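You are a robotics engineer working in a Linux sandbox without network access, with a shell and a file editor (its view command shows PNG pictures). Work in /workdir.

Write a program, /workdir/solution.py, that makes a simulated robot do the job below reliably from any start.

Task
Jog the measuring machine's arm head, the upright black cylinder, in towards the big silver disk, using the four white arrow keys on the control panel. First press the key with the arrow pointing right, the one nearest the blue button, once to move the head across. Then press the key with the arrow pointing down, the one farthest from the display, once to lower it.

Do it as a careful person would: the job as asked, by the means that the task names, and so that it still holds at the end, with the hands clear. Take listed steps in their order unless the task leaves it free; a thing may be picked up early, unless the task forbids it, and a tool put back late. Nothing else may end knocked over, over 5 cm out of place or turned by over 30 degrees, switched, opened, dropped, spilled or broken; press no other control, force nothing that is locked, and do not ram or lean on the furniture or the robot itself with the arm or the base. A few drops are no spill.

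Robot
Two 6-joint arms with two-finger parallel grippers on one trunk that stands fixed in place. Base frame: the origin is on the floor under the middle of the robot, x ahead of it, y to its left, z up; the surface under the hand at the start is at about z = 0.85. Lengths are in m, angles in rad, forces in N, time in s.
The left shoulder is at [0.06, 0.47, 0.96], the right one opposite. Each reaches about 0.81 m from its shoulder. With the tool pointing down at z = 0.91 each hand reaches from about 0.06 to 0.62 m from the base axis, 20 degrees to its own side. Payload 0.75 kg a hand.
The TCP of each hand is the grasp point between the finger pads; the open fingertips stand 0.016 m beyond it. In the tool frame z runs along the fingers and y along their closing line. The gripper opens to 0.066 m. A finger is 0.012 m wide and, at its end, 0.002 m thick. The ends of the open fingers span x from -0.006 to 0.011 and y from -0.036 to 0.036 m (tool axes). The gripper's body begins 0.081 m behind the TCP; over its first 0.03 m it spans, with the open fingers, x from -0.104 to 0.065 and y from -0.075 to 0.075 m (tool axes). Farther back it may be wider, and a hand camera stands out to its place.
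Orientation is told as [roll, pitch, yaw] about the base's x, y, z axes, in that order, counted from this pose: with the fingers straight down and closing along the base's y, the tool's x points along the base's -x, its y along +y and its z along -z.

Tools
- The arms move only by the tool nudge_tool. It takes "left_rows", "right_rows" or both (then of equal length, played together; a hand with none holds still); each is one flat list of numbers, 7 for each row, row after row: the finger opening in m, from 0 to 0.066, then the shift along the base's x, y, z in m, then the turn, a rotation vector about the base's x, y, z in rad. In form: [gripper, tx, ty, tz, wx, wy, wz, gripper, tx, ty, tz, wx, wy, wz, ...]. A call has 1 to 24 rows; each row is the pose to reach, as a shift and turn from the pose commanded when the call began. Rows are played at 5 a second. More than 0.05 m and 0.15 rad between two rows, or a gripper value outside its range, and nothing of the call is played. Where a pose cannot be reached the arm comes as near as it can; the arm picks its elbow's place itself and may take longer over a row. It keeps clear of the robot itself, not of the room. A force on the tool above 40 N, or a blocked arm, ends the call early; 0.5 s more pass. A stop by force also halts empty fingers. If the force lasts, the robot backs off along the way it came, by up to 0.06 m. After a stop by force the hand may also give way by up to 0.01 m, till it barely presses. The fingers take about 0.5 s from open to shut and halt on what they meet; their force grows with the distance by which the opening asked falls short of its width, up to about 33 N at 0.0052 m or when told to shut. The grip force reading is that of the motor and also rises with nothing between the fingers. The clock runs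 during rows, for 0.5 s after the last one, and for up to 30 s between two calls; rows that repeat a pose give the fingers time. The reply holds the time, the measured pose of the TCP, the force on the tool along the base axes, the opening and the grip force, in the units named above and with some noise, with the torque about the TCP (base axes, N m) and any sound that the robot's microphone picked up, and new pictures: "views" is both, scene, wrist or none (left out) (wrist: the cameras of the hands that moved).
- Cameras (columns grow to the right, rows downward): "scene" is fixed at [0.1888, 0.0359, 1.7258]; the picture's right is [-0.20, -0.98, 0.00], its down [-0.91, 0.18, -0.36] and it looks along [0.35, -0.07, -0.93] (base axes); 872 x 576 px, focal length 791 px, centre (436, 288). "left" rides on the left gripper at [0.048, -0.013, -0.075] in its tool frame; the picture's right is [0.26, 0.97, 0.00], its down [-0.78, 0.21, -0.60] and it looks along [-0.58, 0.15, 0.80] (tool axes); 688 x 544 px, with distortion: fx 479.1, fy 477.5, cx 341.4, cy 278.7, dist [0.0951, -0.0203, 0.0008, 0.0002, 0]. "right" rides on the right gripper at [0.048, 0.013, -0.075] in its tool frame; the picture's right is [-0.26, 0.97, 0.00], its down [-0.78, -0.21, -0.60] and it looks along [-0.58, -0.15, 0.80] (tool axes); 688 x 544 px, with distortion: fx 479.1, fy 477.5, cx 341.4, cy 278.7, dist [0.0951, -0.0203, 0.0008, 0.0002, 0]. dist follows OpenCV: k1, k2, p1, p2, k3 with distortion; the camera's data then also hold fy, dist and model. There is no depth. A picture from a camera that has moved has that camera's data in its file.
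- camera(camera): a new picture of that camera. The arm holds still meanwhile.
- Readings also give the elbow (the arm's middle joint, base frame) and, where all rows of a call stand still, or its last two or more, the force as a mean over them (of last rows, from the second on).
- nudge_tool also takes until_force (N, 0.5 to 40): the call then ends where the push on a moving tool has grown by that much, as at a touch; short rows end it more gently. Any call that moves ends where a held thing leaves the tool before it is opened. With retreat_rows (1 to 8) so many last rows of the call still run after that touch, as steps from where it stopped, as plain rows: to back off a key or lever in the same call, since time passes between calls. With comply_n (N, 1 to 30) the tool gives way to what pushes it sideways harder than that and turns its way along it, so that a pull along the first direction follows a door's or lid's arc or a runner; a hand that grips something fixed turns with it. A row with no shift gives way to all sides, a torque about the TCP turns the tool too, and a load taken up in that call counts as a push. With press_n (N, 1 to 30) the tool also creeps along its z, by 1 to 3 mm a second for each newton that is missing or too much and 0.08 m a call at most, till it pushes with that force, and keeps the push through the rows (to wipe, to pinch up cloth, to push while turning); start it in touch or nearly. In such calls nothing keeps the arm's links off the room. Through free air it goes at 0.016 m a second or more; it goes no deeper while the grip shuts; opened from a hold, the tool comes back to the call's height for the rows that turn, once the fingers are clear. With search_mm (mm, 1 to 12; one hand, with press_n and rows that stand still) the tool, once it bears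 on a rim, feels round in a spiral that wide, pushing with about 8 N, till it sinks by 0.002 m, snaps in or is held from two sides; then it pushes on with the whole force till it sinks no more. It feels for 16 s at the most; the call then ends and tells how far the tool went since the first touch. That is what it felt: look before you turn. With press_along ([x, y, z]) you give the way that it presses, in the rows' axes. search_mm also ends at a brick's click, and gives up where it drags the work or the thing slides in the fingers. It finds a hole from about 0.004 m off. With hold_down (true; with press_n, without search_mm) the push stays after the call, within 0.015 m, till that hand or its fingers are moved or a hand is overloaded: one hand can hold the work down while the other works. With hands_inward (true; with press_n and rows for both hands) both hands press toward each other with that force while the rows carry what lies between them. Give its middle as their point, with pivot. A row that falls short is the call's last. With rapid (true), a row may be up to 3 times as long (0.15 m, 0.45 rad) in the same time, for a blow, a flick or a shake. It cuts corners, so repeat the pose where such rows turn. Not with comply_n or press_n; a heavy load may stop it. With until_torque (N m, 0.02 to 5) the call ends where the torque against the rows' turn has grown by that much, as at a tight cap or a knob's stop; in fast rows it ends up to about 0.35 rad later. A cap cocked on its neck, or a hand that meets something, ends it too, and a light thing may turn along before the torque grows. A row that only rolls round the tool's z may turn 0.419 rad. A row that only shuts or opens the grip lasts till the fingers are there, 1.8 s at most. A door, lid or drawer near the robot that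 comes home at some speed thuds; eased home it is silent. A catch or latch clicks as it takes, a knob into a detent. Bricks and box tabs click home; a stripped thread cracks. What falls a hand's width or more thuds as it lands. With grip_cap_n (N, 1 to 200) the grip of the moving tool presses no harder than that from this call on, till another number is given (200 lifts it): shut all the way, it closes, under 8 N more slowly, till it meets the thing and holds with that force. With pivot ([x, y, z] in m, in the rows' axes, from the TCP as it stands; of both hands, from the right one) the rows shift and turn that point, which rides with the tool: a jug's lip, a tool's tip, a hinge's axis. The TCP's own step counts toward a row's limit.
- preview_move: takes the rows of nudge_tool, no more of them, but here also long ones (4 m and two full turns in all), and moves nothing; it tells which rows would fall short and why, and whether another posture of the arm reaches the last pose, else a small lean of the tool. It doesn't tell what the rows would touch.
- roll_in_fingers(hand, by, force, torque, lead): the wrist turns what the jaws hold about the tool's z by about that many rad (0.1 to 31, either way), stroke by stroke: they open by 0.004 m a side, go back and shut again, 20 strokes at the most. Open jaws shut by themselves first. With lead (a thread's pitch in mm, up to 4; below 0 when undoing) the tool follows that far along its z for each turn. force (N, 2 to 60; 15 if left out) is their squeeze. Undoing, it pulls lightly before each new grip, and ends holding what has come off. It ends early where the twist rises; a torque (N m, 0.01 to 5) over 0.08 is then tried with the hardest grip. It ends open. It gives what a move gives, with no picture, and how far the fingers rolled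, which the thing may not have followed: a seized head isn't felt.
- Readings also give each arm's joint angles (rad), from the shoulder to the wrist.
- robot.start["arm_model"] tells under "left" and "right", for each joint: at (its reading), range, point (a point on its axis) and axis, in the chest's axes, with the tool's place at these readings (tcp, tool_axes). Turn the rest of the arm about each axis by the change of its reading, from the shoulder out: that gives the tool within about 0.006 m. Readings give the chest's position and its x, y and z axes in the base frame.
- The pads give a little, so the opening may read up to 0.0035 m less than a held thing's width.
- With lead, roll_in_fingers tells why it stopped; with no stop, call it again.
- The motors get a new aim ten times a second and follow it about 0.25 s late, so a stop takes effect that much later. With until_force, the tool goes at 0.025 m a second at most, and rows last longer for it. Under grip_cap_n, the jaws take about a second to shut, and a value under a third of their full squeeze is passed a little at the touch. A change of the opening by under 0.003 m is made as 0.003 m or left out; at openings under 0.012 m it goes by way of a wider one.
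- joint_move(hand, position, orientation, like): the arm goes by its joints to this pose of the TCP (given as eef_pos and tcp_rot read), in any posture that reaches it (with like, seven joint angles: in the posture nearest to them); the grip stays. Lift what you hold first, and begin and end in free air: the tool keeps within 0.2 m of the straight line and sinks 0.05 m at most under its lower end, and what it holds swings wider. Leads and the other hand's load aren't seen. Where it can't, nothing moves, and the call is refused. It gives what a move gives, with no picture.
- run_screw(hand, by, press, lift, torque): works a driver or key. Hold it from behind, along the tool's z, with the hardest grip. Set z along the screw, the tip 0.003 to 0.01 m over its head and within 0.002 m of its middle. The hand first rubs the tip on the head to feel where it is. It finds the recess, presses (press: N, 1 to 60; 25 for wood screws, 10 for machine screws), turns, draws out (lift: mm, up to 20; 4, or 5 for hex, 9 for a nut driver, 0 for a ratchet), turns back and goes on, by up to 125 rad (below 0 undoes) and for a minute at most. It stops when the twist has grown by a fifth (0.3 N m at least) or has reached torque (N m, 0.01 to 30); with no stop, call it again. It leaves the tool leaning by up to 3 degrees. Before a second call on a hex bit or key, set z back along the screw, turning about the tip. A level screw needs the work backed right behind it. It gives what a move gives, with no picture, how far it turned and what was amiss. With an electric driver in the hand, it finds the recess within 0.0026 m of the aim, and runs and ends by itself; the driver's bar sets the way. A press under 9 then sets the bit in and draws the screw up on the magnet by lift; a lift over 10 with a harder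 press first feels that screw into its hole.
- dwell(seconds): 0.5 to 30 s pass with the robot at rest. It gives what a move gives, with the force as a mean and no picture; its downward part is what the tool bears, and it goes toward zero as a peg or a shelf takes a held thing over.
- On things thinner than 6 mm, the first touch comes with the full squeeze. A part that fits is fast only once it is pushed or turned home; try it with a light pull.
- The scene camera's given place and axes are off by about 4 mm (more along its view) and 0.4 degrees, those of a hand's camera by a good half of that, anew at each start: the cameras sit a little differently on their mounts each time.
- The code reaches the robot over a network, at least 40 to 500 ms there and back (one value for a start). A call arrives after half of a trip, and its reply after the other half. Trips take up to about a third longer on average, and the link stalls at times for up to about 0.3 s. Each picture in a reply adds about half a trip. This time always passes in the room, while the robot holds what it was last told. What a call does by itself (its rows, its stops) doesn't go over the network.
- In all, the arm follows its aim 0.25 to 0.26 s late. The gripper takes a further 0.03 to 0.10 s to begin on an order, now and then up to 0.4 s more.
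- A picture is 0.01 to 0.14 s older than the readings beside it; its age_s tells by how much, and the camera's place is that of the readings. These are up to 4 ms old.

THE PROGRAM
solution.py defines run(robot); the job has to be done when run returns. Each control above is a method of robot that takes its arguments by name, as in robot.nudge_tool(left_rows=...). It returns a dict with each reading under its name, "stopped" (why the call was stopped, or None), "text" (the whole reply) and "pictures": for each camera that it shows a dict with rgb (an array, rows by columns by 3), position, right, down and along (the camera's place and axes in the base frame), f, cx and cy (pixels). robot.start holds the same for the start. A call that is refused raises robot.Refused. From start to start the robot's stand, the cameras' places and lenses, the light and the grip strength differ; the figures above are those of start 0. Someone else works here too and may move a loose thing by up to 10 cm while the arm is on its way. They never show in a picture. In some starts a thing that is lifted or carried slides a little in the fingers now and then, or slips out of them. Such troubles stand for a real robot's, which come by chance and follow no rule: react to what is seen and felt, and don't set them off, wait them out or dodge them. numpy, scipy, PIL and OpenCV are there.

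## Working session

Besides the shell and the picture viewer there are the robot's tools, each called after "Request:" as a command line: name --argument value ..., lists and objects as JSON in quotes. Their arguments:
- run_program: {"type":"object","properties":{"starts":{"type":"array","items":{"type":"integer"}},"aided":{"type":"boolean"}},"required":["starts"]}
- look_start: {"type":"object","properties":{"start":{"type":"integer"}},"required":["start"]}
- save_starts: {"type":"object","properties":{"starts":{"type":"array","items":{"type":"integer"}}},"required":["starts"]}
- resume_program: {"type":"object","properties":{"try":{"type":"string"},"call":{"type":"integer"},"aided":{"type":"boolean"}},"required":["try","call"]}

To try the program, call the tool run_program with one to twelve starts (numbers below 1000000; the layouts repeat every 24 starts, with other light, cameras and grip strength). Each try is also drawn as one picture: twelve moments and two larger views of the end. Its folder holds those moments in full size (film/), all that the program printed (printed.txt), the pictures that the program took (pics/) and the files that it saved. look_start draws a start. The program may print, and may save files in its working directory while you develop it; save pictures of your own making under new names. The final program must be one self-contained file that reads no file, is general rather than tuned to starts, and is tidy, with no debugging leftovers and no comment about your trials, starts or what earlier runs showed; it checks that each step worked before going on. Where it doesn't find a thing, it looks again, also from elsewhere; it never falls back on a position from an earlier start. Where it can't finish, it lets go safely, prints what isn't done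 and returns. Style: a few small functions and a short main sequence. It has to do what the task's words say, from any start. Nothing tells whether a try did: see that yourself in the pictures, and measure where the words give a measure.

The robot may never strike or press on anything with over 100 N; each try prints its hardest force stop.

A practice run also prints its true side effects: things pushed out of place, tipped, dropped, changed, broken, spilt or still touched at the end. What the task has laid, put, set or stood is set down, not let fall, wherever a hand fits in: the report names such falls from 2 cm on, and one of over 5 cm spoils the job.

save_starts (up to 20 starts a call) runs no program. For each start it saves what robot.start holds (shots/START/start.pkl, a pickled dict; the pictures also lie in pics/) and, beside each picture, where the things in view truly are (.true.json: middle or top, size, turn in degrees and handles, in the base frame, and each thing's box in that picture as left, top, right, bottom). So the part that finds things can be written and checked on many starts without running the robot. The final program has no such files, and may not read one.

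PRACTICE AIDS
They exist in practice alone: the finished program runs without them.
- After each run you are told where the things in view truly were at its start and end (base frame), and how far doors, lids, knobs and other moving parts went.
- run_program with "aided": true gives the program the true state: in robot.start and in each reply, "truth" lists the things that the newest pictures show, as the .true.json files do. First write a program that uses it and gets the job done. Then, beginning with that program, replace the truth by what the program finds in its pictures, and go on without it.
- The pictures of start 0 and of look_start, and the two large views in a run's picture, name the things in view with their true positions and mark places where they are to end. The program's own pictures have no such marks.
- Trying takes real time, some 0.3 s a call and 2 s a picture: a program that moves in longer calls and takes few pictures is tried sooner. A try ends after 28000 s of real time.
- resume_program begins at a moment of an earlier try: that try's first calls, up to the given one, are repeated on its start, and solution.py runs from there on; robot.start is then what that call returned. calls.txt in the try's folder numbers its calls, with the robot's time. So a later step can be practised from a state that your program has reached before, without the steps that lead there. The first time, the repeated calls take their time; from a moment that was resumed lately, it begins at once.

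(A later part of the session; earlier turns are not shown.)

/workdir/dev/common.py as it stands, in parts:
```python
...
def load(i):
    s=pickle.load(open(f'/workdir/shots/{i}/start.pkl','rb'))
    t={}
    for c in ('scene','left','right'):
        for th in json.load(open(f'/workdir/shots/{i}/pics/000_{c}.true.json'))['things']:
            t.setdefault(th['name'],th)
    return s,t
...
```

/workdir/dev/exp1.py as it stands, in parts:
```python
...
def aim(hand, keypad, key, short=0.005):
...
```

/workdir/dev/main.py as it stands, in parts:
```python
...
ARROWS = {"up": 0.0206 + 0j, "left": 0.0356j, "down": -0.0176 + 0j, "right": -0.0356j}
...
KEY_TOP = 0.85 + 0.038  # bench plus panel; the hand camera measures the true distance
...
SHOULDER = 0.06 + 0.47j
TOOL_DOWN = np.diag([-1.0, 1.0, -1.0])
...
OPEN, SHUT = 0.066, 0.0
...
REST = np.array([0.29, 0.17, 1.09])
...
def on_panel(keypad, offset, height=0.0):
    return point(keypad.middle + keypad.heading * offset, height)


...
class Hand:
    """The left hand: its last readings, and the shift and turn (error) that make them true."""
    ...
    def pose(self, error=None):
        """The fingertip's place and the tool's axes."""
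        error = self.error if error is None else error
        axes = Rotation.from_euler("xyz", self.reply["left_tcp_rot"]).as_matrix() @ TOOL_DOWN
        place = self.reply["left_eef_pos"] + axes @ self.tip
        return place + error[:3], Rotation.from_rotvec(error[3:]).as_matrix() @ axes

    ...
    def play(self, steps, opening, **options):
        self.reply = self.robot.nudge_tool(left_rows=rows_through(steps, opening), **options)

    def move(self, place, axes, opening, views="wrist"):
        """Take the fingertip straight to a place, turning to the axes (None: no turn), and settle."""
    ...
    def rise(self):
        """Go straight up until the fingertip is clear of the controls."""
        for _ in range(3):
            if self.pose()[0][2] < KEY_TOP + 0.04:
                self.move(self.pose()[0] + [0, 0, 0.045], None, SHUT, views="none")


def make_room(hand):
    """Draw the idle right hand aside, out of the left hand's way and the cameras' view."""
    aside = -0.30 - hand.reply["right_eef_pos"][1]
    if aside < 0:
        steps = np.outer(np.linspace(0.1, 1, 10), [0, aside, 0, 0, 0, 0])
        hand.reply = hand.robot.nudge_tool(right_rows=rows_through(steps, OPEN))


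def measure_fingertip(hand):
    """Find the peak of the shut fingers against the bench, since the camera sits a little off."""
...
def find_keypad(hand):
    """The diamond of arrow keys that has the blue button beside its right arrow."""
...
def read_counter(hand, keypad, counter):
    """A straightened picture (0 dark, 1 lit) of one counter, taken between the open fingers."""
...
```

Request:
run_program --starts '[2,3,31,40,55,17]' --aided true

```text
start 2: the program ran to its end; ended at 235 s after 119 calls; force stops 1, the hardest at 40 N; side effects: left key was pressed out of turn; up key was pressed out of turn; picture: runs/011_start2/film.png
truly, at the start (base frame, m): jog right key middle [0.522, 0.028, 0.885], slid to -0.0 (shut 0.0, open 0.002); jog down key middle [0.504, 0.064, 0.885], slid to -0.0 (shut 0.0, open 0.002); speed dial middle [0.537, 0.162, 0.89], turned to 60.0 degrees (shut 0.0, open 120.0); jog left key middle [0.522, 0.1, 0.885], slid to -0.0 (shut 0.0, open 0.002); zero key middle [0.518, -0.085, 0.885], slid to -0.0 (shut 0.0, open 0.002); home key middle [0.518, -0.035, 0.885], slid to -0.0 (shut 0.0, open 0.002); axis dial middle [0.537, 0.258, 0.89], turned to 0.0 degrees (shut 0.0, open 120.0); measure key middle [0.518, -0.135, 0.885], slid to -0.0 (shut 0.0, open 0.002); jog up key middle [0.543, 0.064, 0.885], slid to -0.0 (shut 0.0, open 0.002); scan key middle [0.518, -0.185, 0.885], slid to -0.0 (shut 0.0, open 0.002); mains switch middle [0.607, 0.255, 0.89], turned to 90.0 degrees (shut 0.0, open 90.0); emergency stop middle [0.597, -0.178, 0.905], slid to -0.0 (shut 0.0, open 0.006); alumina sample middle [0.527, -0.339, 0.859], turned -90.0 degrees
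truly, at the end (base frame, m): jog right key middle [0.522, 0.028, 0.885], slid to -0.0 (shut 0.0, open 0.002); jog down key middle [0.504, 0.064, 0.885], slid to -0.0 (shut 0.0, open 0.002); jog left key middle [0.522, 0.1, 0.885], slid to -0.0 (shut 0.0, open 0.002); speed dial middle [0.537, 0.162, 0.89], turned to 60.0 degrees (shut 0.0, open 120.0); axis dial middle [0.537, 0.258, 0.89], turned to 0.0 degrees (shut 0.0, open 120.0); jog up key middle [0.543, 0.064, 0.885], slid to -0.0 (shut 0.0, open 0.002); scan key middle [0.518, -0.185, 0.885], slid to -0.0 (shut 0.0, open 0.002); alumina sample middle [0.527, -0.339, 0.859], turned -90.0 degrees; measure key middle [0.518, -0.135, 0.885], slid to -0.0 (shut 0.0, open 0.002); home key middle [0.518, -0.035, 0.885], slid to -0.0 (shut 0.0, open 0.002); graphite sample middle [0.527, -0.401, 0.86], turned -90.0 degrees; zero key middle [0.518, -0.085, 0.885], slid to -0.0 (shut 0.0, open 0.002); sample tray middle [0.558, -0.37, 0.854], turned -90.0 degrees; emergency stop middle [0.597, -0.178, 0.905], slid to -0.0 (shut 0.0, open 0.006); steel sample middle [0.589, -0.308, 0.858], turned -90.0 degrees; brass sample middle [0.589, -0.37, 0.859], turned -90.0 degrees
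truly, parts that move: jog right key slides from 0 (shut) to 2 (open) mm: -0 at the start, -0 to -0 on the way, -0 at the end; jog down key slides from 0 (shut) to 2 (open) mm: -0 at the start, -0 to -0 on the way, -0 at the end; speed dial turns from 0 (shut) to 120 (open) degrees: 60 at the start, 60 to 60 on the way, 60 at the end; jog left key slides from 0 (shut) to 2 (open) mm: -0 at the start, -0 to 1.8 on the way, -0 at the end; zero key slides from 0 (shut) to 2 (open) mm: -0 at the start, -0 to -0 on the way, -0 at the end; home key slides from 0 (shut) to 2 (open) mm: -0 at the start, -0 to -0 on the way, -0 at the end; axis dial turns from 0 (shut) to 120 (open) degrees: 0 at the start, 0 to 0 on the way, 0 at the end; measure key slides from 0 (shut) to 2 (open) mm: -0 at the start, -0 to -0 on the way, -0 at the end
{'A': 'r1 d1 l1 u1 ', 'B': 'd1 l2 u2 r1 ', 'C': 'l1S u1 r2 d2 ', 'D': 'u1 r2 d2 l2 ', 'E': 'r1 d1 l1 u2 '}

start 3: the program ran to its end; ended at 240 s after 127 calls; force stops 0; side effects: left key was pressed out of turn; up key was pressed out of turn; picture: runs/011_start3/film.png
truly, at the start (base frame, m): jog right key middle [0.522, -0.022, 0.885], slid to -0.0 (shut 0.0, open 0.002); jog down key middle [0.504, 0.014, 0.885], slid to -0.0 (shut 0.0, open 0.002); jog left key middle [0.522, 0.05, 0.885], slid to -0.0 (shut 0.0, open 0.002); speed dial middle [0.537, 0.112, 0.89], turned to 60.0 degrees (shut 0.0, open 120.0); zero key middle [0.518, -0.135, 0.885], slid to -0.0 (shut 0.0, open 0.002); axis dial middle [0.537, 0.208, 0.89], turned to 0.0 degrees (shut 0.0, open 120.0); home key middle [0.518, -0.085, 0.885], slid to -0.0 (shut 0.0, open 0.002); measure key middle [0.518, -0.185, 0.885], slid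 to -0.0 (shut 0.0, open 0.002); jog up key middle [0.543, 0.014, 0.885], slid to -0.0 (shut 0.0, open 0.002); scan key middle [0.518, -0.235, 0.885], slid to -0.0 (shut 0.0, open 0.002); mains switch middle [0.607, 0.205, 0.89], turned to 90.0 degrees (shut 0.0, open 90.0); emergency stop middle [0.597, -0.228, 0.905], slid to -0.0 (shut 0.0, open 0.006)
truly, at the end (base frame, m): jog right key middle [0.522, -0.022, 0.885], slid to -0.0 (shut 0.0, open 0.002); jog down key middle [0.504, 0.014, 0.885], slid to -0.0 (shut 0.0, open 0.002); speed dial middle [0.537, 0.112, 0.89], turned to 60.0 degrees (shut 0.0, open 120.0); axis dial middle [0.537, 0.208, 0.89], turned to 0.0 degrees (shut 0.0, open 120.0); jog left key middle [0.522, 0.05, 0.885], slid to -0.0 (shut 0.0, open 0.002); jog up key middle [0.543, 0.014, 0.885], slid to -0.0 (shut 0.0, open 0.002); scan key middle [0.518, -0.235, 0.885], slid to -0.0 (shut 0.0, open 0.002); measure key middle [0.518, -0.185, 0.885], slid to -0.0 (shut 0.0, open 0.002); home key middle [0.518, -0.085, 0.885], slid to -0.0 (shut 0.0, open 0.002); alumina sample middle [0.527, -0.389, 0.859], turned -90.0 degrees; zero key middle [0.518, -0.135, 0.885], slid to -0.0 (shut 0.0, open 0.002); graphite sample middle [0.527, -0.451, 0.86], turned -90.0 degrees; emergency stop middle [0.597, -0.228, 0.905], slid to -0.0 (shut 0.0, open 0.006); sample tray middle [0.558, -0.42, 0.854], turned -90.0 degrees; steel sample middle [0.589, -0.358, 0.858], turned -90.0 degrees
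truly, parts that move: jog right key slides from 0 (shut) to 2 (open) mm: -0 at the start, -0 to -0 on the way, -0 at the end; jog down key slides from 0 (shut) to 2 (open) mm: -0 at the start, -0 to -0 on the way, -0 at the end; jog left key slides from 0 (shut) to 2 (open) mm: -0 at the start, -0 to -0 on the way, -0 at the end; speed dial turns from 0 (shut) to 120 (open) degrees: 60 at the start, 60 to 60 on the way, 60 at the end; zero key slides from 0 (shut) to 2 (open) mm: -0 at the start, -0 to -0 on the way, -0 at the end; axis dial turns from 0 (shut) to 120 (open) degrees: 0 at the start, 0 to 0 on the way, 0 at the end; home key slides from 0 (shut) to 2 (open) mm: -0 at the start, -0 to -0 on the way, -0 at the end; measure key slides from 0 (shut) to 2 (open) mm: -0 at the start, -0 to -0 on the way, -0 at the end
{'A': 'r1 d1 l1 u1 ', 'B': 'd2 l2 u1 r1 ', 'C': 'l1 u1 r1 d1 ', 'D': 'u1 r1 d1 l2 ', 'E': 'r2 d1 l1 u2 '}

start 31: the program ran to its end; ended at 197 s after 114 calls; force stops 0; side effects: left key was pressed out of turn; up key was pressed out of turn; picture: runs/011_start31/film.png
truly, at the start (base frame, m): jog right key middle [0.572, 0.028, 0.885], slid to -0.0 (shut 0.0, open 0.002); jog down key middle [0.554, 0.064, 0.885], slid to -0.0 (shut 0.0, open 0.002); gold-coated disk middle [0.475, -0.76, 0.913], turned -90.0 degrees; jog left key middle [0.572, 0.1, 0.885], slid to -0.0 (shut 0.0, open 0.002); speed dial middle [0.587, 0.162, 0.89], turned to 60.0 degrees (shut 0.0, open 120.0); spray bottle middle [0.64, -0.54, 0.985], turned -90.0 degrees; axis dial middle [0.587, 0.258, 0.89], turned to 0.0 degrees (shut 0.0, open 120.0); jog up key middle [0.593, 0.064, 0.885], slid to -0.0 (shut 0.0, open 0.002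); home key middle [0.568, -0.035, 0.885], slid to -0.0 (shut 0.0, open 0.002); mains switch middle [0.657, 0.255, 0.89], turned to 90.0 degrees (shut 0.0, open 90.0); zero key middle [0.568, -0.085, 0.885], slid to -0.0 (shut 0.0, open 0.002); graphite sample middle [0.577, -0.401, 0.86], turned -90.0 degrees
truly, at the end (base frame, m): jog right key middle [0.572, 0.028, 0.885], slid to -0.0 (shut 0.0, open 0.002); jog down key middle [0.554, 0.064, 0.885], slid to -0.0 (shut 0.0, open 0.002); gold-coated disk middle [0.475, -0.76, 0.913], turned -90.0 degrees; spray bottle middle [0.64, -0.54, 0.985], turned -90.0 degrees; jog left key middle [0.572, 0.1, 0.885], slid to -0.0 (shut 0.0, open 0.002); speed dial middle [0.587, 0.162, 0.89], turned to 60.0 degrees (shut 0.0, open 120.0); axis dial middle [0.587, 0.258, 0.89], turned to 0.0 degrees (shut 0.0, open 120.0); jog up key middle [0.593, 0.064, 0.885], slid to -0.0 (shut 0.0, open 0.002); home key middle [0.568, -0.035, 0.885], slid to -0.0 (shut 0.0, open 0.002); mains switch middle [0.657, 0.255, 0.89], turned to 90.0 degrees (shut 0.0, open 90.0); zero key middle [0.568, -0.085, 0.885], slid to -0.0 (shut 0.0, open 0.002); graphite sample middle [0.577, -0.401, 0.86], turned -90.0 degrees
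truly, parts that move: jog right key slides from 0 (shut) to 2 (open) mm: -0 at the start, -0 to -0 on the way, -0 at the end; jog down key slides from 0 (shut) to 2 (open) mm: -0 at the start, -0 to -0 on the way, -0 at the end; jog left key slides from 0 (shut) to 2 (open) mm: -0 at the start, -0 to -0 on the way, -0 at the end; speed dial turns from 0 (shut) to 120 (open) degrees: 60 at the start, 60 to 60 on the way, 60 at the end; axis dial turns from 0 (shut) to 120 (open) degrees: 0 at the start, 0 to 0 on the way, 0 at the end; jog up key slides from 0 (shut) to 2 (open) mm: -0 at the start, -0 to -0 on the way, -0 at the end; home key slides from 0 (shut) to 2 (open) mm: -0 at the start, -0 to -0 on the way, -0 at the end; mains switch turns from 0 (shut) to 90 (open) degrees: 90 at the start, 90 to 90 on the way, 90 at the end
{'A': 'r1 d1 l1 u1 ', 'B': 'd1 l1 u1 r1 ', 'C': 'l1 u1 r2 d3 ', 'D': 'u1 r1 d1 l1 ', 'E': 'r2 d1 l2 u1 '}

start 40: the program ran to its end; ended at 266 s after 130 calls; force stops 2, the hardest at 40 N; side effects: left key was pressed out of turn; up key was pressed out of turn; picture: runs/011_start40/film.png
truly, at the start (base frame, m): jog right key middle [0.572, 0.028, 0.885], slid to -0.0 (shut 0.0, open 0.002); jog down key middle [0.554, 0.064, 0.885], slid to -0.0 (shut 0.0, open 0.002); zero key middle [0.568, -0.085, 0.885], slid to -0.0 (shut 0.0, open 0.002); measure key middle [0.568, -0.135, 0.885], slid to -0.0 (shut 0.0, open 0.002); home key middle [0.568, -0.035, 0.885], slid to -0.0 (shut 0.0, open 0.002); jog left key middle [0.572, 0.1, 0.885], slid to -0.0 (shut 0.0, open 0.002); scan key middle [0.568, -0.185, 0.885], slid to -0.0 (shut 0.0, open 0.002); speed dial middle [0.587, 0.162, 0.89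], turned to 60.0 degrees (shut 0.0, open 120.0); axis dial middle [0.587, 0.258, 0.89], turned to 0.0 degrees (shut 0.0, open 120.0); jog up key middle [0.593, 0.064, 0.885], slid to -0.0 (shut 0.0, open 0.002); emergency stop middle [0.647, -0.178, 0.905], slid to -0.0 (shut 0.0, open 0.006); mains switch middle [0.657, 0.255, 0.89], turned to 90.0 degrees (shut 0.0, open 90.0)
truly, at the end (base frame, m): jog right key middle [0.572, 0.028, 0.885], slid to -0.0 (shut 0.0, open 0.002); jog down key middle [0.554, 0.064, 0.885], slid to -0.0 (shut 0.0, open 0.002); jog left key middle [0.572, 0.1, 0.885], slid to -0.0 (shut 0.0, open 0.002); speed dial middle [0.587, 0.162, 0.89], turned to 60.0 degrees (shut 0.0, open 120.0); scan key middle [0.568, -0.185, 0.885], slid to -0.0 (shut 0.0, open 0.002); axis dial middle [0.587, 0.258, 0.89], turned to 0.0 degrees (shut 0.0, open 120.0); jog up key middle [0.593, 0.064, 0.885], slid to -0.0 (shut 0.0, open 0.002); alumina sample middle [0.577, -0.339, 0.859], turned -90.0 degrees; graphite sample middle [0.577, -0.401, 0.86], turned -90.0 degrees; measure key middle [0.568, -0.135, 0.885], slid to -0.0 (shut 0.0, open 0.002); home key middle [0.568, -0.035, 0.885], slid to -0.0 (shut 0.0, open 0.002); sample tray middle [0.608, -0.37, 0.854], turned -90.0 degrees; zero key middle [0.568, -0.085, 0.885], slid to -0.0 (shut 0.0, open 0.002); emergency stop middle [0.647, -0.178, 0.905], slid to -0.0 (shut 0.0, open 0.006); steel sample middle [0.639, -0.308, 0.858], turned -90.0 degrees; mains switch middle [0.657, 0.255, 0.89], turned to 90.0 degrees (shut 0.0, open 90.0)
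truly, parts that move: jog right key slides from 0 (shut) to 2 (open) mm: -0 at the start, -0 to -0 on the way, -0 at the end; jog down key slides from 0 (shut) to 2 (open) mm: -0 at the start, -0 to -0 on the way, -0 at the end; zero key slides from 0 (shut) to 2 (open) mm: -0 at the start, -0 to -0 on the way, -0 at the end; measure key slides from 0 (shut) to 2 (open) mm: -0 at the start, -0 to -0 on the way, -0 at the end; home key slides from 0 (shut) to 2 (open) mm: -0 at the start, -0 to -0 on the way, -0 at the end; jog left key slides from 0 (shut) to 2 (open) mm: -0 at the start, -0 to 2.5 on the way, -0 at the end; scan key slides from 0 (shut) to 2 (open) mm: -0 at the start, -0 to -0 on the way, -0 at the end; speed dial turns from 0 (shut) to 120 (open) degrees: 60 at the start, 60 to 60 on the way, 60 at the end
{'A': 'r1 d1 l1 u1 ', 'B': 'd1 l1 u2 r1 ', 'C': 'l2S u1 r2 d1 ', 'D': 'u2 r2 d1 l1 ', 'E': 'r1 d2 l1S u1 '}

start 55: the program ran to its end; ended at 241 s after 117 calls; force stops 0; side effects: left key was pressed out of turn; up key was pressed out of turn; picture: runs/011_start55/film.png
truly, at the start (base frame, m): jog right key middle [0.572, 0.028, 0.885], slid to -0.0 (shut 0.0, open 0.002); jog down key middle [0.554, 0.064, 0.885], slid to -0.0 (shut 0.0, open 0.002); jog left key middle [0.572, 0.1, 0.885], slid to -0.0 (shut 0.0, open 0.002); speed dial middle [0.587, 0.162, 0.89], turned to 60.0 degrees (shut 0.0, open 120.0); home key middle [0.568, -0.035, 0.885], slid to -0.0 (shut 0.0, open 0.002); axis dial middle [0.587, 0.258, 0.89], turned to 0.0 degrees (shut 0.0, open 120.0); zero key middle [0.568, -0.085, 0.885], slid to -0.0 (shut 0.0, open 0.002); measure key middle [0.568, -0.135, 0.885], slid to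 -0.0 (shut 0.0, open 0.002); jog up key middle [0.593, 0.064, 0.885], slid to -0.0 (shut 0.0, open 0.002); scan key middle [0.568, -0.185, 0.885], slid to -0.0 (shut 0.0, open 0.002); mains switch middle [0.657, 0.255, 0.89], turned to 90.0 degrees (shut 0.0, open 90.0); emergency stop middle [0.647, -0.178, 0.905], slid to -0.0 (shut 0.0, open 0.006)
truly, at the end (base frame, m): jog right key middle [0.572, 0.028, 0.885], slid to -0.0 (shut 0.0, open 0.002); jog down key middle [0.554, 0.064, 0.885], slid to -0.0 (shut 0.0, open 0.002); jog left key middle [0.572, 0.1, 0.885], slid to -0.0 (shut 0.0, open 0.002); speed dial middle [0.587, 0.162, 0.89], turned to 60.0 degrees (shut 0.0, open 120.0); scan key middle [0.568, -0.185, 0.885], slid to -0.0 (shut 0.0, open 0.002); axis dial middle [0.587, 0.258, 0.89], turned to 0.0 degrees (shut 0.0, open 120.0); alumina sample middle [0.577, -0.339, 0.859], turned -90.0 degrees; jog up key middle [0.593, 0.064, 0.885], slid to -0.0 (shut 0.0, open 0.002); measure key middle [0.568, -0.135, 0.885], slid to -0.0 (shut 0.0, open 0.002); graphite sample middle [0.577, -0.401, 0.86], turned -90.0 degrees; home key middle [0.568, -0.035, 0.885], slid to -0.0 (shut 0.0, open 0.002); zero key middle [0.568, -0.085, 0.885], slid to -0.0 (shut 0.0, open 0.002); sample tray middle [0.608, -0.37, 0.854], turned -90.0 degrees; emergency stop middle [0.647, -0.178, 0.905], slid to -0.0 (shut 0.0, open 0.006); steel sample middle [0.639, -0.308, 0.858], turned -90.0 degrees; mains switch middle [0.657, 0.255, 0.89], turned to 90.0 degrees (shut 0.0, open 90.0)
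truly, parts that move: jog right key slides from 0 (shut) to 2 (open) mm: -0 at the start, -0 to -0 on the way, -0 at the end; jog down key slides from 0 (shut) to 2 (open) mm: -0 at the start, -0 to -0 on the way, -0 at the end; jog left key slides from 0 (shut) to 2 (open) mm: -0 at the start, -0 to -0 on the way, -0 at the end; speed dial turns from 0 (shut) to 120 (open) degrees: 60 at the start, 60 to 60 on the way, 60 at the end; home key slides from 0 (shut) to 2 (open) mm: -0 at the start, -0 to -0 on the way, -0 at the end; axis dial turns from 0 (shut) to 120 (open) degrees: 0 at the start, 0 to 0 on the way, 0 at the end; zero key slides from 0 (shut) to 2 (open) mm: -0 at the start, -0 to -0 on the way, -0 at the end; measure key slides from 0 (shut) to 2 (open) mm: -0 at the start, -0 to -0 on the way, -0 at the end
{'A': 'r1 d1 l1 u1 ', 'B': 'd1 l1 u1 r1 ', 'C': 'l2 u1 r1 d1 ', 'D': 'u1 r1 d1 l2 ', 'E': 'r2 d2 l1 u2 '}

start 17: the program ran to its end; ended at 227 s after 121 calls; force stops 1, the hardest at 40 N; side effects: left key was pressed out of turn; up key was pressed out of turn; picture: runs/011_start17/film.png
truly, at the start (base frame, m): jog right key middle [0.522, 0.028, 0.885], slid to -0.0 (shut 0.0, open 0.002); jog down key middle [0.504, 0.064, 0.885], slid to -0.0 (shut 0.0, open 0.002); speed dial middle [0.537, 0.162, 0.89], turned to 60.0 degrees (shut 0.0, open 120.0); jog left key middle [0.522, 0.1, 0.885], slid to -0.0 (shut 0.0, open 0.002); axis dial middle [0.537, 0.258, 0.89], turned to 0.0 degrees (shut 0.0, open 120.0); zero key middle [0.518, -0.085, 0.885], slid to -0.0 (shut 0.0, open 0.002); measure key middle [0.518, -0.135, 0.885], slid to -0.0 (shut 0.0, open 0.002); home key middle [0.518, -0.035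, 0.885], slid to -0.0 (shut 0.0, open 0.002); jog up key middle [0.543, 0.064, 0.885], slid to -0.0 (shut 0.0, open 0.002); scan key middle [0.518, -0.185, 0.885], slid to -0.0 (shut 0.0, open 0.002); mains switch middle [0.607, 0.255, 0.89], turned to 90.0 degrees (shut 0.0, open 90.0); emergency stop middle [0.597, -0.178, 0.905], slid to -0.0 (shut 0.0, open 0.006); alumina sample middle [0.527, -0.339, 0.859], turned -90.0 degrees
truly, at the end (base frame, m): jog right key middle [0.522, 0.028, 0.885], slid to -0.0 (shut 0.0, open 0.002); jog down key middle [0.504, 0.064, 0.885], slid to -0.0 (shut 0.0, open 0.002); speed dial middle [0.537, 0.162, 0.89], turned to 60.0 degrees (shut 0.0, open 120.0); jog left key middle [0.522, 0.1, 0.885], slid to -0.0 (shut 0.0, open 0.002); axis dial middle [0.537, 0.258, 0.89], turned to 0.0 degrees (shut 0.0, open 120.0); scan key middle [0.518, -0.185, 0.885], slid to -0.0 (shut 0.0, open 0.002); jog up key middle [0.543, 0.064, 0.885], slid to -0.0 (shut 0.0, open 0.002); alumina sample middle [0.527, -0.339, 0.859], turned -90.0 degrees; graphite sample middle [0.527, -0.401, 0.86], turned -90.0 degrees; measure key middle [0.518, -0.135, 0.885], slid to -0.0 (shut 0.0, open 0.002); home key middle [0.518, -0.035, 0.885], slid to -0.0 (shut 0.0, open 0.002); sample tray middle [0.558, -0.37, 0.854], turned -90.0 degrees; zero key middle [0.518, -0.085, 0.885], slid to -0.0 (shut 0.0, open 0.002); emergency stop middle [0.597, -0.178, 0.905], slid to -0.0 (shut 0.0, open 0.006); steel sample middle [0.589, -0.308, 0.858], turned -90.0 degrees; brass sample middle [0.589, -0.37, 0.859], turned -90.0 degrees
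truly, parts that move: jog right key slides from 0 (shut) to 2 (open) mm: -0 at the start, -0 to -0 on the way, -0 at the end; jog down key slides from 0 (shut) to 2 (open) mm: -0 at the start, -0 to -0 on the way, -0 at the end; speed dial turns from 0 (shut) to 120 (open) degrees: 60 at the start, 60 to 60 on the way, 60 at the end; jog left key slides from 0 (shut) to 2 (open) mm: -0 at the start, -0 to -0 on the way, -0 at the end; axis dial turns from 0 (shut) to 120 (open) degrees: 0 at the start, 0 to 0 on the way, 0 at the end; zero key slides from 0 (shut) to 2 (open) mm: -0 at the start, -0 to -0 on the way, -0 at the end; measure key slides from 0 (shut) to 2 (open) mm: -0 at the start, -0 to -0 on the way, -0 at the end; home key slides from 0 (shut) to 2 (open) mm: -0 at the start, -0 to -0 on the way, -0 at the end
{'A': 'r1S d1 l1 u1 ', 'B': 'd1 l1 u1 r1 ', 'C': 'l2 u1 r1 d1 ', 'D': 'u2 r2 d1 l1 ', 'E': 'r2 d1 l1 u3 '}
```

```bash
cd /workdir; sed -n 5,13p runs/010_start3/printed.txt | cut -c1-150; echo; sed -n 22,31p runs/010_start40/printed.txt | cut -c1-150; echo; wc -l runs/00*/printed.txt; tail -45 runs/005_start1/printed.txt | cut -c1-200; python -c "import mujoco" 
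```

```text
t=11.0 n=11 d=[160.4 -92.7 -81.2] F=[-19.8, 20.4, -4.2] |F|=29  
   sight ru [-11.3  11.    4.8] [-0.1 -0.8 -2.7] right [-2.9  1.4 47.1]
t=12.5 n=3 d=[  2.9  -1.4 -18.7] F=[2.6, -2.9, 6.2] |F|=7  
   sight ru [-11.3  11.    4.8] [-0.1 -0.8 -2.7] right [ 1.4 -0.9 34.1]
t=13.9 n=3 d=[ -1.4   0.9 -10.9] F=[1.0, -1.1, 5.7] |F|=6  
   sight dru [-11.3  10.8   4.6] [ 0.  -1.3 -2.6] right [ 0.6 -0.3 23.2]
t=15.4 n=3 d=[-0.6  0.3 -4.3] F=[2.9, -3.3, 6.1] |F|=8  
   sight dru [-11.2  10.8   4.8] [ 0.3 -0.8 -2.4] right [ 1.1 -0.5 19.7]
t=18.0 n=9 d=[ -0.   -0.  -43.7] F=[8.1, -8.3, 12.9] |F|=17  click

t=27.9 n=9 d=[142.4 -19.4 -66.9] F=[-16.8, 12.9, -2.5] |F|=21  
   sight lu [ 3.  16.   4.4] [-5.5  4.3  5.2] down [ 1.6  3.3 68.6]
t=29.8 n=4 d=[ -1.6  -3.3 -31.5] F=[2.4, -1.6, 6.0] |F|=7  
   sight lru [ 3.5 17.4  3.8] [-5.8  4.1  5.3] down [ 4.1  3.7 41.5]
t=31.4 n=3 d=[ -4.1  -3.7 -15.3] F=[1.8, -1.7, 6.3] |F|=7  
   sight dlru [ 4.1 18.   3.7] [-6.1  4.2  5.1] down [ 0.8  0.  26.3]
t=33.1 n=3 d=[-0.8 -0.  -6.2] F=[3.2, -2.3, 4.8] |F|=6  
   sight dlru [ 3.9 18.1  3.6] [-5.9  3.7  5.4] down [-0.8  0.6 19.3]
t=35.9 n=9 d=[ -0.   -0.  -43.3] F=[-1.7, 0.5, 18.9] |F|=19  click
BOTTOM h=-0.6 [-1.7, 0.5, 18.9] [('jog down key', 0.0025)]

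   29 runs/003_start0/printed.txt
   85 runs/004_start0/printed.txt
   18 runs/005_start1/printed.txt
   72 runs/006_start1/printed.txt
   39 runs/009_start48/printed.txt
  243 total
(0.574096798029557+0.056436699507389554j) (0.999997805401509+0.002095039895984662j)
Traceback (most recent call last):
  File "solution.py", line 129, in run
    machine()
    ~~~~~~~^^
  File "solution.py", line 127, in machine
    robot.joint_move(hand='right',position=[middle.real-0.10,middle.imag-0.18,1.22],orientation=[0,-0.55,0.45])
    ~~~~~~~~~~~~~~~~^^^^^^^^^^^^^^^^^^^^^^^^^^^^^^^^^^^^^^^^^^^^^^^^^^^^^^^^^^^^^^^^^^^^^^^^^^^^^^^^^^^^^^^^^^^
Refused: it found no way there; nothing moved
```

```bash
cd /workdir; python -c "
import pickle,numpy as np
s=pickle.load(open('shots/0/start.pkl','rb'))
m=s['arm_model']['left']
np.set_printoptions(precision=3,suppress=True)
print(m)
"; grep -c . runs/011_start17/calls.txt
```

```text
{'at': [0.87808, 0.16249, 0.0, 1.18316, -0.00105, 1.80484, 0.87598], 'range': [[-3.05433, 3.05433], [-1.81514, 1.22173], [0.0, 0.0], [0.03491, 3.10669], [-3.05433, 3.05433], [-1.8326, 2.19911], [-3.05433, 3.05433]], 'point': [[0.06, 0.47, -0.048], [0.06, 0.47, 0.0], [0.06, 0.47, 0.0], [0.1285, 0.3874, 0.2864], [0.253, 0.2374, 0.331], [0.3153, 0.1624, 0.3533], [0.3148, 0.1631, 0.2486]], 'axis': [[0.0, 0.0, -1.0], [0.7696, 0.6386, 0.0], [0.0, 0.0, 0.0], [0.7696, 0.6386, 0.0], [-0.6225, 0.7502, -0.2231], [0.7694, 0.6387, 0.0009], [0.005, -0.0075, 1.0]], 'slides': [False, False, False, False, False, False, False], 'tcp': [0.3144, 0.1639, 0.1536], 'tool_axes': [[-1.0, 0.0011, 0.0042], [0.0012, 1.0, 0.0075], [-0.0042, 0.0075, -1.0]]}
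121
```

```bash
cd /workdir; sed -n '1,/^    return False/p' dev/exp1.py > dev/aim5.py; cat > dev/exp2.py <<'E'
def run(robot):
    hand=Hand(robot); make_room(hand); measure_fingertip(hand); keypad=find_keypad(hand)
    read_counter(hand,keypad,'X')
    key='right'; u=(keypad.middle-SHOULDER)/abs(keypad.middle-SHOULDER)
    aim(hand,keypad,key); cmd=0; out=open('out.txt','w')
    h0=hand.pose()[0][2]-KEY_TOP; q0=np.array(hand.reply['left_joint angles'])
    for d in [0,-(h0-.008)]+[-.002]*15+[.002]*3+[.004]*14:
        hand.play([[0,0,d,0,0,0]],SHUT,views='wrist'); cmd+=d; r=hand.reply
        p=hand.pose()[0]-on_panel(keypad,ARROWS[key]); c=(p[0]+1j*p[1])/u; F=r['left_force']; f=(F[0]+1j*F[1])/u
        k=[t['now'] for t in r['truth'] if t['name']=='jog right key']
        dq=(np.array(r['left_joint angles'])-q0)[[1,3,5]]*1e3
        print(f"{(h0+cmd)*1e3:6.1f} r{c.real*1e3:5.1f} t{c.imag*1e3:5.1f} h{p[2]*1e3:5.1f} key{(k or [9])[0]*1e3:4.1f} Fr{f.real:5.1f} Fz{F[2]:5.1f} dq{dq.round(0)} {r.get('heard','')}",file=out)
    hand.rise(); hand.move(REST, TOOL_DOWN, SHUT, views="none")
E
cat dev/main.py dev/aim5.py dev/exp2.py > solution.py
```

```text
(no output)
```

Request:
run_program --starts '[40]' --aided true

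```text
start 40: the program ran to its end; ended at 63 s after 44 calls; force stops 0; side effects: none; picture: runs/012_start40/film.png
truly, at the start (base frame, m): jog right key middle [0.572, 0.028, 0.885], slid to -0.0 (shut 0.0, open 0.002); jog down key middle [0.554, 0.064, 0.885], slid to -0.0 (shut 0.0, open 0.002); zero key middle [0.568, -0.085, 0.885], slid to -0.0 (shut 0.0, open 0.002); measure key middle [0.568, -0.135, 0.885], slid to -0.0 (shut 0.0, open 0.002); home key middle [0.568, -0.035, 0.885], slid to -0.0 (shut 0.0, open 0.002); jog left key middle [0.572, 0.1, 0.885], slid to -0.0 (shut 0.0, open 0.002); scan key middle [0.568, -0.185, 0.885], slid to -0.0 (shut 0.0, open 0.002); speed dial middle [0.587, 0.162, 0.89], turned to 60.0 degrees (shut 0.0, open 120.0); axis dial middle [0.587, 0.258, 0.89], turned to 0.0 degrees (shut 0.0, open 120.0); jog up key middle [0.593, 0.064, 0.885], slid to -0.0 (shut 0.0, open 0.002); emergency stop middle [0.647, -0.178, 0.905], slid to -0.0 (shut 0.0, open 0.006); mains switch middle [0.657, 0.255, 0.89], turned to 90.0 degrees (shut 0.0, open 90.0)
truly, at the end (base frame, m): jog right key middle [0.572, 0.028, 0.885], slid to -0.0 (shut 0.0, open 0.002); jog down key middle [0.554, 0.064, 0.885], slid to -0.0 (shut 0.0, open 0.002); jog left key middle [0.572, 0.1, 0.885], slid to -0.0 (shut 0.0, open 0.002); speed dial middle [0.587, 0.162, 0.89], turned to 60.0 degrees (shut 0.0, open 120.0); scan key middle [0.568, -0.185, 0.885], slid to -0.0 (shut 0.0, open 0.002); axis dial middle [0.587, 0.258, 0.89], turned to 0.0 degrees (shut 0.0, open 120.0); jog up key middle [0.593, 0.064, 0.885], slid to -0.0 (shut 0.0, open 0.002); alumina sample middle [0.577, -0.339, 0.859], turned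 -90.0 degrees; graphite sample middle [0.577, -0.401, 0.86], turned -90.0 degrees; measure key middle [0.568, -0.135, 0.885], slid to -0.0 (shut 0.0, open 0.002); home key middle [0.568, -0.035, 0.885], slid to -0.0 (shut 0.0, open 0.002); sample tray middle [0.608, -0.37, 0.854], turned -90.0 degrees; zero key middle [0.568, -0.085, 0.885], slid to -0.0 (shut 0.0, open 0.002); emergency stop middle [0.647, -0.178, 0.905], slid to -0.0 (shut 0.0, open 0.006); steel sample middle [0.639, -0.308, 0.858], turned -90.0 degrees; mains switch middle [0.657, 0.255, 0.89], turned to 90.0 degrees (shut 0.0, open 90.0)
truly, parts that move: jog right key slides from 0 (shut) to 2 (open) mm: -0 at the start, -0 to 2.5 on the way, -0 at the end; jog down key slides from 0 (shut) to 2 (open) mm: -0 at the start, -0 to -0 on the way, -0 at the end; zero key slides from 0 (shut) to 2 (open) mm: -0 at the start, -0 to -0 on the way, -0 at the end; measure key slides from 0 (shut) to 2 (open) mm: -0 at the start, -0 to -0 on the way, -0 at the end; home key slides from 0 (shut) to 2 (open) mm: -0 at the start, -0 to -0 on the way, -0 at the end; jog left key slides from 0 (shut) to 2 (open) mm: -0 at the start, -0 to -0 on the way, -0 at the end; scan key slides from 0 (shut) to 2 (open) mm: -0 at the start, -0 to -0 on the way, -0 at the end; speed dial turns from 0 (shut) to 120 (open) degrees: 60 at the start, 60 to 60 on the way, 60 at the end
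```

```bash
cd /workdir; cat runs/012_start40/out.txt
```

```text
  19.1 r -4.8 t  1.6 h 18.6 key-0.0 Fr  2.7 Fz  4.7 dq[0. 2. 0.] 
   8.0 r -5.2 t  0.9 h  7.6 key-0.0 Fr  4.4 Fz  5.6 dq[ 11.  19. -28.] 
   6.0 r -6.1 t  0.8 h  4.1 key-0.0 Fr  4.3 Fz  5.8 dq[ 11.  28. -36.] 
   4.0 r -6.0 t  0.8 h  3.7 key-0.0 Fr  1.0 Fz  5.0 dq[ 13.  30. -38.] 
   2.0 r -5.3 t  0.5 h  2.4 key-0.0 Fr  3.4 Fz  6.7 dq[ 14.  30. -43.] 
   0.0 r -5.1 t  0.4 h  1.9 key 0.4 Fr  4.5 Fz  6.6 dq[ 14.  31. -49.] 
  -2.0 r -4.9 t  0.5 h  1.6 key 0.9 Fr  2.4 Fz  6.7 dq[ 16.  33. -54.] 
  -4.0 r -4.8 t  0.2 h  0.6 key 1.9 Fr  3.0 Fz  7.7 dq[ 16.  37. -59.] click
  -6.0 r -4.3 t  0.1 h -0.2 key 2.5 Fr  2.1 Fz  7.9 dq[ 18.  38. -63.] 
  -8.0 r -3.7 t  0.0 h -0.6 key 2.5 Fr  6.3 Fz 10.7 dq[ 18.  42. -71.] 
 -10.0 r -3.3 t  0.1 h -0.6 key 2.5 Fr  2.7 Fz  9.8 dq[ 18.  42. -75.] 
 -12.0 r -2.8 t -0.1 h -0.8 key 2.5 Fr  5.4 Fz 12.5 dq[ 18.  45. -82.] 
 -14.0 r -2.6 t -0.0 h -0.6 key 2.5 Fr  6.1 Fz 13.2 dq[ 18.  47. -85.] 
 -16.0 r -2.4 t -0.1 h -0.6 key 2.5 Fr  2.6 Fz 12.4 dq[ 18.  47. -89.] 
 -18.0 r -1.8 t -0.4 h -0.5 key 2.5 Fr  0.6 Fz 14.4 dq[ 18.  49. -94.] 
 -20.0 r -1.4 t -0.6 h -0.6 key 2.5 Fr  2.4 Fz 15.1 dq[ 18.  51. -99.] 
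 -22.0 r -1.1 t -0.5 h -0.7 key 2.5 Fr  4.9 Fz 17.1 dq[  18.   52. -105.] 
 -20.0 r -1.1 t -0.8 h -0.7 key 2.5 Fr -2.6 Fz 14.9 dq[  18.   54. -105.] 
 -18.0 r -1.1 t -0.6 h -0.6 key 2.5 Fr-17.2 Fz 11.3 dq[  18.   52. -105.] 
 -16.0 r -1.2 t -0.7 h -0.6 key 2.5 Fr -6.1 Fz 10.1 dq[  18.   52. -103.] 
 -12.0 r -1.4 t -0.7 h -0.4 key 2.5 Fr -8.3 Fz  5.8 dq[ 18.  51. -99.] 
  -8.0 r -2.2 t -0.7 h -0.2 key 2.5 Fr-10.0 Fz  4.6 dq[ 18.  45. -87.] 
  -4.0 r -2.5 t -0.7 h -0.4 key 2.5 Fr -3.9 Fz  2.7 dq[ 18.  45. -82.] 
  -0.0 r -4.4 t -0.2 h -0.2 key 2.5 Fr -7.5 Fz  2.2 dq[ 18.  38. -64.] 
   4.0 r -5.2 t -0.0 h -0.2 key 2.5 Fr-10.0 Fz  0.0 dq[ 18.  37. -56.] 
   8.0 r -5.7 t -0.1 h -0.4 key 2.5 Fr -5.6 Fz -0.2 dq[ 18.  33. -47.] 
  12.0 r -6.8 t  0.1 h  0.3 key 1.8 Fr-11.6 Fz -1.8 dq[ 18.  28. -31.] 
  16.0 r -7.9 t  0.1 h  0.0 key 2.1 Fr -7.2 Fz -2.9 dq[ 16.  26. -24.] 
  20.0 r -8.4 t  0.2 h  1.9 key 0.3 Fr -9.9 Fz -4.3 dq[ 16.  17. -10.] 
  24.0 r -9.1 t  0.3 h  2.2 key-0.0 Fr -9.4 Fz -4.8 dq[16. 14. -2.] 
  28.0 r -8.9 t  0.5 h  5.5 key-0.0 Fr-10.8 Fz -5.6 dq[16.  2. 14.] 
  32.0 r-10.0 t  0.2 h  4.9 key-0.0 Fr -6.1 Fz -7.1 dq[16.  2. 21.] 
  36.0 r -9.4 t  0.4 h  8.5 key-0.0 Fr -7.4 Fz -6.4 dq[16. -9. 33.] 
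  40.0 r -8.9 t  0.1 h 12.2 key-0.0 Fr -6.3 Fz -7.1 dq[ 14. -21.  46.] 
```

```bash
cd /workdir; cat > dev/swing.py <<'E'
def swing(hand, lifts, centre=None):
    """Steps that turn the tool about a level axis through centre, so that the tip rises by lifts."""
    centre=np.array([SHOULDER.real,SHOULDER.imag,0.96]) if centre is None else centre
    arm=np.array(hand.reply['left_eef_pos'])-centre
    axis=np.cross(arm,[0,0,1]); axis=axis/(axis@axis)
    turns=np.outer(lifts,axis)
    return np.c_[Rotation.from_rotvec(turns).apply(arm)-arm,turns]
E
cat > dev/exp3.py <<'E'
def run(robot):
    hand=Hand(robot); make_room(hand); measure_fingertip(hand); keypad=find_keypad(hand)
    read_counter(hand,keypad,'X')
    key='right'; u=(keypad.middle-SHOULDER)/abs(keypad.middle-SHOULDER)
    aim(hand,keypad,key,0.002); cmd=0; out=open('out.txt','w'); log=[]
    h0=hand.pose()[0][2]-KEY_TOP; q0=np.array(hand.reply['left_joint angles'])
    for d in [0,-(h0-.008)]+[-.003]*14+[.008]*4+[.004]*10:
        hand.play(swing(hand,[d]),SHUT,views='wrist'); cmd+=d; r=hand.reply
        p=hand.pose()[0]-on_panel(keypad,ARROWS[key]); c=(p[0]+1j*p[1])/u; F=r['left_force']; f=(F[0]+1j*F[1])/u
        k=[t['now'] for t in r['truth'] if t['name']=='jog right key']
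        dq=(np.array(r['left_joint angles'])-q0)[[1,3,5]]*1e3
        log.append({k:v for k,v in r.items() if k not in('pictures','truth')})
        print(f"{(h0+cmd)*1e3:6.1f} r{c.real*1e3:5.1f} t{c.imag*1e3:5.1f} h{p[2]*1e3:5.1f} key{(k or [9])[0]*1e3:4.1f} Fr{f.real:5.1f} Fz{F[2]:5.1f} dq{dq.round(0)} {r.get('heard','')}",file=out)
    _pk.dump(log,open('log.pkl','wb'))
    hand.rise(); hand.move(REST, TOOL_DOWN, SHUT, views="none")
E
cat dev/main.py dev/aim5.py dev/swing.py dev/exp3.py > solution.py
```

```text
(no output)
```

Request:
run_program --starts '[40]' --aided true

```text
start 40: the program ran to its end; ended at 58 s after 40 calls; force stops 0; side effects: none; picture: runs/013_start40/film.png
truly, at the start (base frame, m): jog right key middle [0.572, 0.028, 0.885], slid to -0.0 (shut 0.0, open 0.002); jog down key middle [0.554, 0.064, 0.885], slid to -0.0 (shut 0.0, open 0.002); zero key middle [0.568, -0.085, 0.885], slid to -0.0 (shut 0.0, open 0.002); measure key middle [0.568, -0.135, 0.885], slid to -0.0 (shut 0.0, open 0.002); home key middle [0.568, -0.035, 0.885], slid to -0.0 (shut 0.0, open 0.002); jog left key middle [0.572, 0.1, 0.885], slid to -0.0 (shut 0.0, open 0.002); scan key middle [0.568, -0.185, 0.885], slid to -0.0 (shut 0.0, open 0.002); speed dial middle [0.587, 0.162, 0.89], turned to 60.0 degrees (shut 0.0, open 120.0); axis dial middle [0.587, 0.258, 0.89], turned to 0.0 degrees (shut 0.0, open 120.0); jog up key middle [0.593, 0.064, 0.885], slid to -0.0 (shut 0.0, open 0.002); emergency stop middle [0.647, -0.178, 0.905], slid to -0.0 (shut 0.0, open 0.006); mains switch middle [0.657, 0.255, 0.89], turned to 90.0 degrees (shut 0.0, open 90.0)
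truly, at the end (base frame, m): jog right key middle [0.572, 0.028, 0.885], slid to -0.0 (shut 0.0, open 0.002); jog down key middle [0.554, 0.064, 0.885], slid to -0.0 (shut 0.0, open 0.002); jog left key middle [0.572, 0.1, 0.885], slid to -0.0 (shut 0.0, open 0.002); speed dial middle [0.587, 0.162, 0.89], turned to 60.0 degrees (shut 0.0, open 120.0); scan key middle [0.568, -0.185, 0.885], slid to -0.0 (shut 0.0, open 0.002); axis dial middle [0.587, 0.258, 0.89], turned to 0.0 degrees (shut 0.0, open 120.0); jog up key middle [0.593, 0.064, 0.885], slid to -0.0 (shut 0.0, open 0.002); alumina sample middle [0.577, -0.339, 0.859], turned -90.0 degrees; graphite sample middle [0.577, -0.401, 0.86], turned -90.0 degrees; measure key middle [0.568, -0.135, 0.885], slid to -0.0 (shut 0.0, open 0.002); home key middle [0.568, -0.035, 0.885], slid to -0.0 (shut 0.0, open 0.002); sample tray middle [0.608, -0.37, 0.854], turned -90.0 degrees; zero key middle [0.568, -0.085, 0.885], slid to -0.0 (shut 0.0, open 0.002); emergency stop middle [0.647, -0.178, 0.905], slid to -0.0 (shut 0.0, open 0.006); steel sample middle [0.639, -0.308, 0.858], turned -90.0 degrees; mains switch middle [0.657, 0.255, 0.89], turned to 90.0 degrees (shut 0.0, open 90.0)
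truly, parts that move: jog right key slides from 0 (shut) to 2 (open) mm: -0 at the start, -0 to 2.5 on the way, -0 at the end; jog down key slides from 0 (shut) to 2 (open) mm: -0 at the start, -0 to -0 on the way, -0 at the end; zero key slides from 0 (shut) to 2 (open) mm: -0 at the start, -0 to -0 on the way, -0 at the end; measure key slides from 0 (shut) to 2 (open) mm: -0 at the start, -0 to -0 on the way, -0 at the end; home key slides from 0 (shut) to 2 (open) mm: -0 at the start, -0 to -0 on the way, -0 at the end; jog left key slides from 0 (shut) to 2 (open) mm: -0 at the start, -0 to -0 on the way, -0 at the end; scan key slides from 0 (shut) to 2 (open) mm: -0 at the start, -0 to -0 on the way, -0 at the end; speed dial turns from 0 (shut) to 120 (open) degrees: 60 at the start, 60 to 60 on the way, 60 at the end
```

```bash
cd /workdir; cat runs/013_start40/out.txt
```

```text
  18.6 r -2.1 t  0.9 h 17.4 key-0.0 Fr -8.3 Fz  2.7 dq[0. 0. 0.] 
   8.0 r -2.9 t  1.1 h  9.3 key-0.0 Fr  1.4 Fz  4.0 dq[13.  0.  0.] 
   5.0 r -3.9 t  0.5 h  5.4 key-0.0 Fr  4.3 Fz  5.5 dq[ 14.  11. -11.] 
   2.0 r -4.7 t  0.3 h  2.4 key 0.1 Fr-14.2 Fz  1.4 dq[18. 11. -9.] 
  -1.0 r -4.8 t  0.0 h  1.6 key 0.8 Fr -7.4 Fz  4.3 dq[20. 11. -9.] 
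  -4.0 r -4.8 t  0.3 h -0.3 key 2.5 Fr-21.7 Fz  2.1 dq[23.  7. -6.] click
  -7.0 r -4.8 t  0.3 h -0.4 key 2.5 Fr-12.7 Fz  5.8 dq[23.  7. -6.] 
 -10.0 r -4.5 t  0.3 h -0.4 key 2.5 Fr -6.0 Fz  8.4 dq[25.  7. -7.] 
 -13.0 r -4.1 t  0.2 h -0.5 key 2.5 Fr-23.5 Fz  7.1 dq[27.  4. -6.] 
 -16.0 r -4.2 t  0.3 h -0.6 key 2.5 Fr -6.7 Fz 11.6 dq[27.  4. -6.] 
 -19.0 r -3.5 t  0.1 h -1.0 key 2.5 Fr-18.3 Fz  9.3 dq[27.  6. -9.] 
 -22.0 r -3.4 t  0.2 h -1.2 key 2.5 Fr-24.9 Fz 11.9 dq[28.  2. -6.] 
 -25.0 r -2.9 t  0.1 h -1.0 key 2.5 Fr  0.2 Fz 17.7 dq[ 28.   2. -11.] 
 -28.0 r -3.0 t  0.2 h -1.2 key 2.5 Fr-25.4 Fz 14.1 dq[30. -3. -6.] 
 -31.0 r -2.8 t  0.3 h -1.1 key 2.5 Fr -7.1 Fz 19.3 dq[32. -3. -6.] 
 -34.0 r -2.3 t  0.1 h -1.0 key 2.5 Fr-24.8 Fz 16.0 dq[32. -3. -9.] 
 -26.0 r -2.4 t  0.2 h -1.2 key 2.5 Fr-14.3 Fz 14.1 dq[32. -5. -6.] 
 -18.0 r -2.5 t  0.1 h -1.0 key 2.5 Fr-12.1 Fz  9.8 dq[32. -5. -4.] 
 -10.0 r -2.7 t  0.2 h -0.9 key 2.5 Fr-12.6 Fz  5.9 dq[32. -5. -2.] 
  -2.0 r -2.7 t  0.2 h -0.8 key 2.5 Fr -1.3 Fz  5.1 dq[32. -5. -2.] 
   2.0 r -2.6 t  0.0 h -0.8 key 2.5 Fr 20.9 Fz  8.3 dq[30.  0. -9.] 
   6.0 r -2.7 t -0.0 h -0.7 key 2.5 Fr 19.3 Fz  3.7 dq[30.  0. -9.] 
  10.0 r -2.8 t -0.2 h -0.7 key 2.5 Fr 26.9 Fz  4.2 dq[ 27.   6. -16.] 
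  14.0 r -3.5 t  0.0 h -0.7 key 2.5 Fr  1.8 Fz -1.3 dq[ 25.   7. -13.] 
  18.0 r -4.2 t  0.1 h -0.3 key 2.4 Fr 21.8 Fz  2.3 dq[25.  6. -4.] 
  22.0 r -4.3 t  0.1 h -0.1 key 2.3 Fr  3.0 Fz -4.7 dq[25.  6. -4.] 
  26.0 r -4.5 t  0.3 h  0.4 key 1.6 Fr 17.6 Fz -1.7 dq[23.  4. -2.] 
  30.0 r -5.2 t  0.1 h  1.1 key 1.0 Fr  0.9 Fz -7.9 dq[21.  4.  3.] 
  34.0 r -5.0 t -0.5 h  2.3 key-0.0 Fr 22.8 Fz -2.9 dq[20.  4.  3.] 
  38.0 r -4.8 t  0.4 h  4.2 key-0.0 Fr 16.6 Fz -4.9 dq[18.  4.  3.] 
```

```bash
cd /workdir; cat > dev/many.py <<'E'
_sight,_move=sight,Hand.move
BLIND=[False]
def sight(hand,keypad):
    return set(ARROWS) if BLIND[0] else _sight(hand,keypad)
def _m(self,place,axes,opening,views='wrist'):
    _move(self,place,axes,opening,'none' if BLIND[0] else views)
Hand.move=_m
def vertical(hand,lifts): return np.outer(lifts,[0,0,1,0,0,0])
def run(robot):
    hand=Hand(robot); make_room(hand); measure_fingertip(hand); keypad=find_keypad(hand)
    read_counter(hand,keypad,'X')
    res={v:'' for v in VAR}; errs={}; out=open('out.txt','w')
    for n,(v,key) in enumerate(zip(itertools.cycle(VAR),['right','down','left','up']*REPEAT)):
        BLIND[0]=key in errs
        if BLIND[0]: hand.error=errs[key]
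        if aim(hand,keypad,key,VAR[v][-1]):
            errs[key]=hand.error
            c,s=vtap(hand,v); res[v]+=f"{c}{'S' if s else ''}"
            print(v,key,c,hand.reply['stopped'],file=out)
        else: res[v]+='-'
        hand.rise()
    print(res)
    hand.move(REST, TOOL_DOWN, SHUT, views="none")
E
cat > dev/exp4.py <<'E'
REPEAT=15
VAR={'A':(vertical,.005,.024,1,vertical,.045,.005),'S':(swing,.005,.024,1,swing,.045,.0),'T':(swing,.005,.024,1,swing,.025,.0),
     'U':(swing,.009,.024,1,swing,.035,.0),'V':(vertical,.005,.024,1,swing,.035,.005)}
def vtap(hand,v):
    fd,sd,over,hold,fu,su,_=VAR[v]
    depth = hand.pose()[0][2] - KEY_TOP + over
    down = fd(hand,np.r_[np.linspace(0, -depth, 2 + int(depth / sd))[1:],[-depth]*hold])
    up=fu(hand,np.arange(su,0.11+su,su))+down[-1]
    hand.play(np.r_[down,up][:24], SHUT,views='none')
    return hand.reply['text'].count('click'),bool(hand.reply['stopped'])
E
cat dev/main.py dev/aim5.py dev/swing.py dev/many.py dev/exp4.py > solution.py
```

```text
(no output)
```

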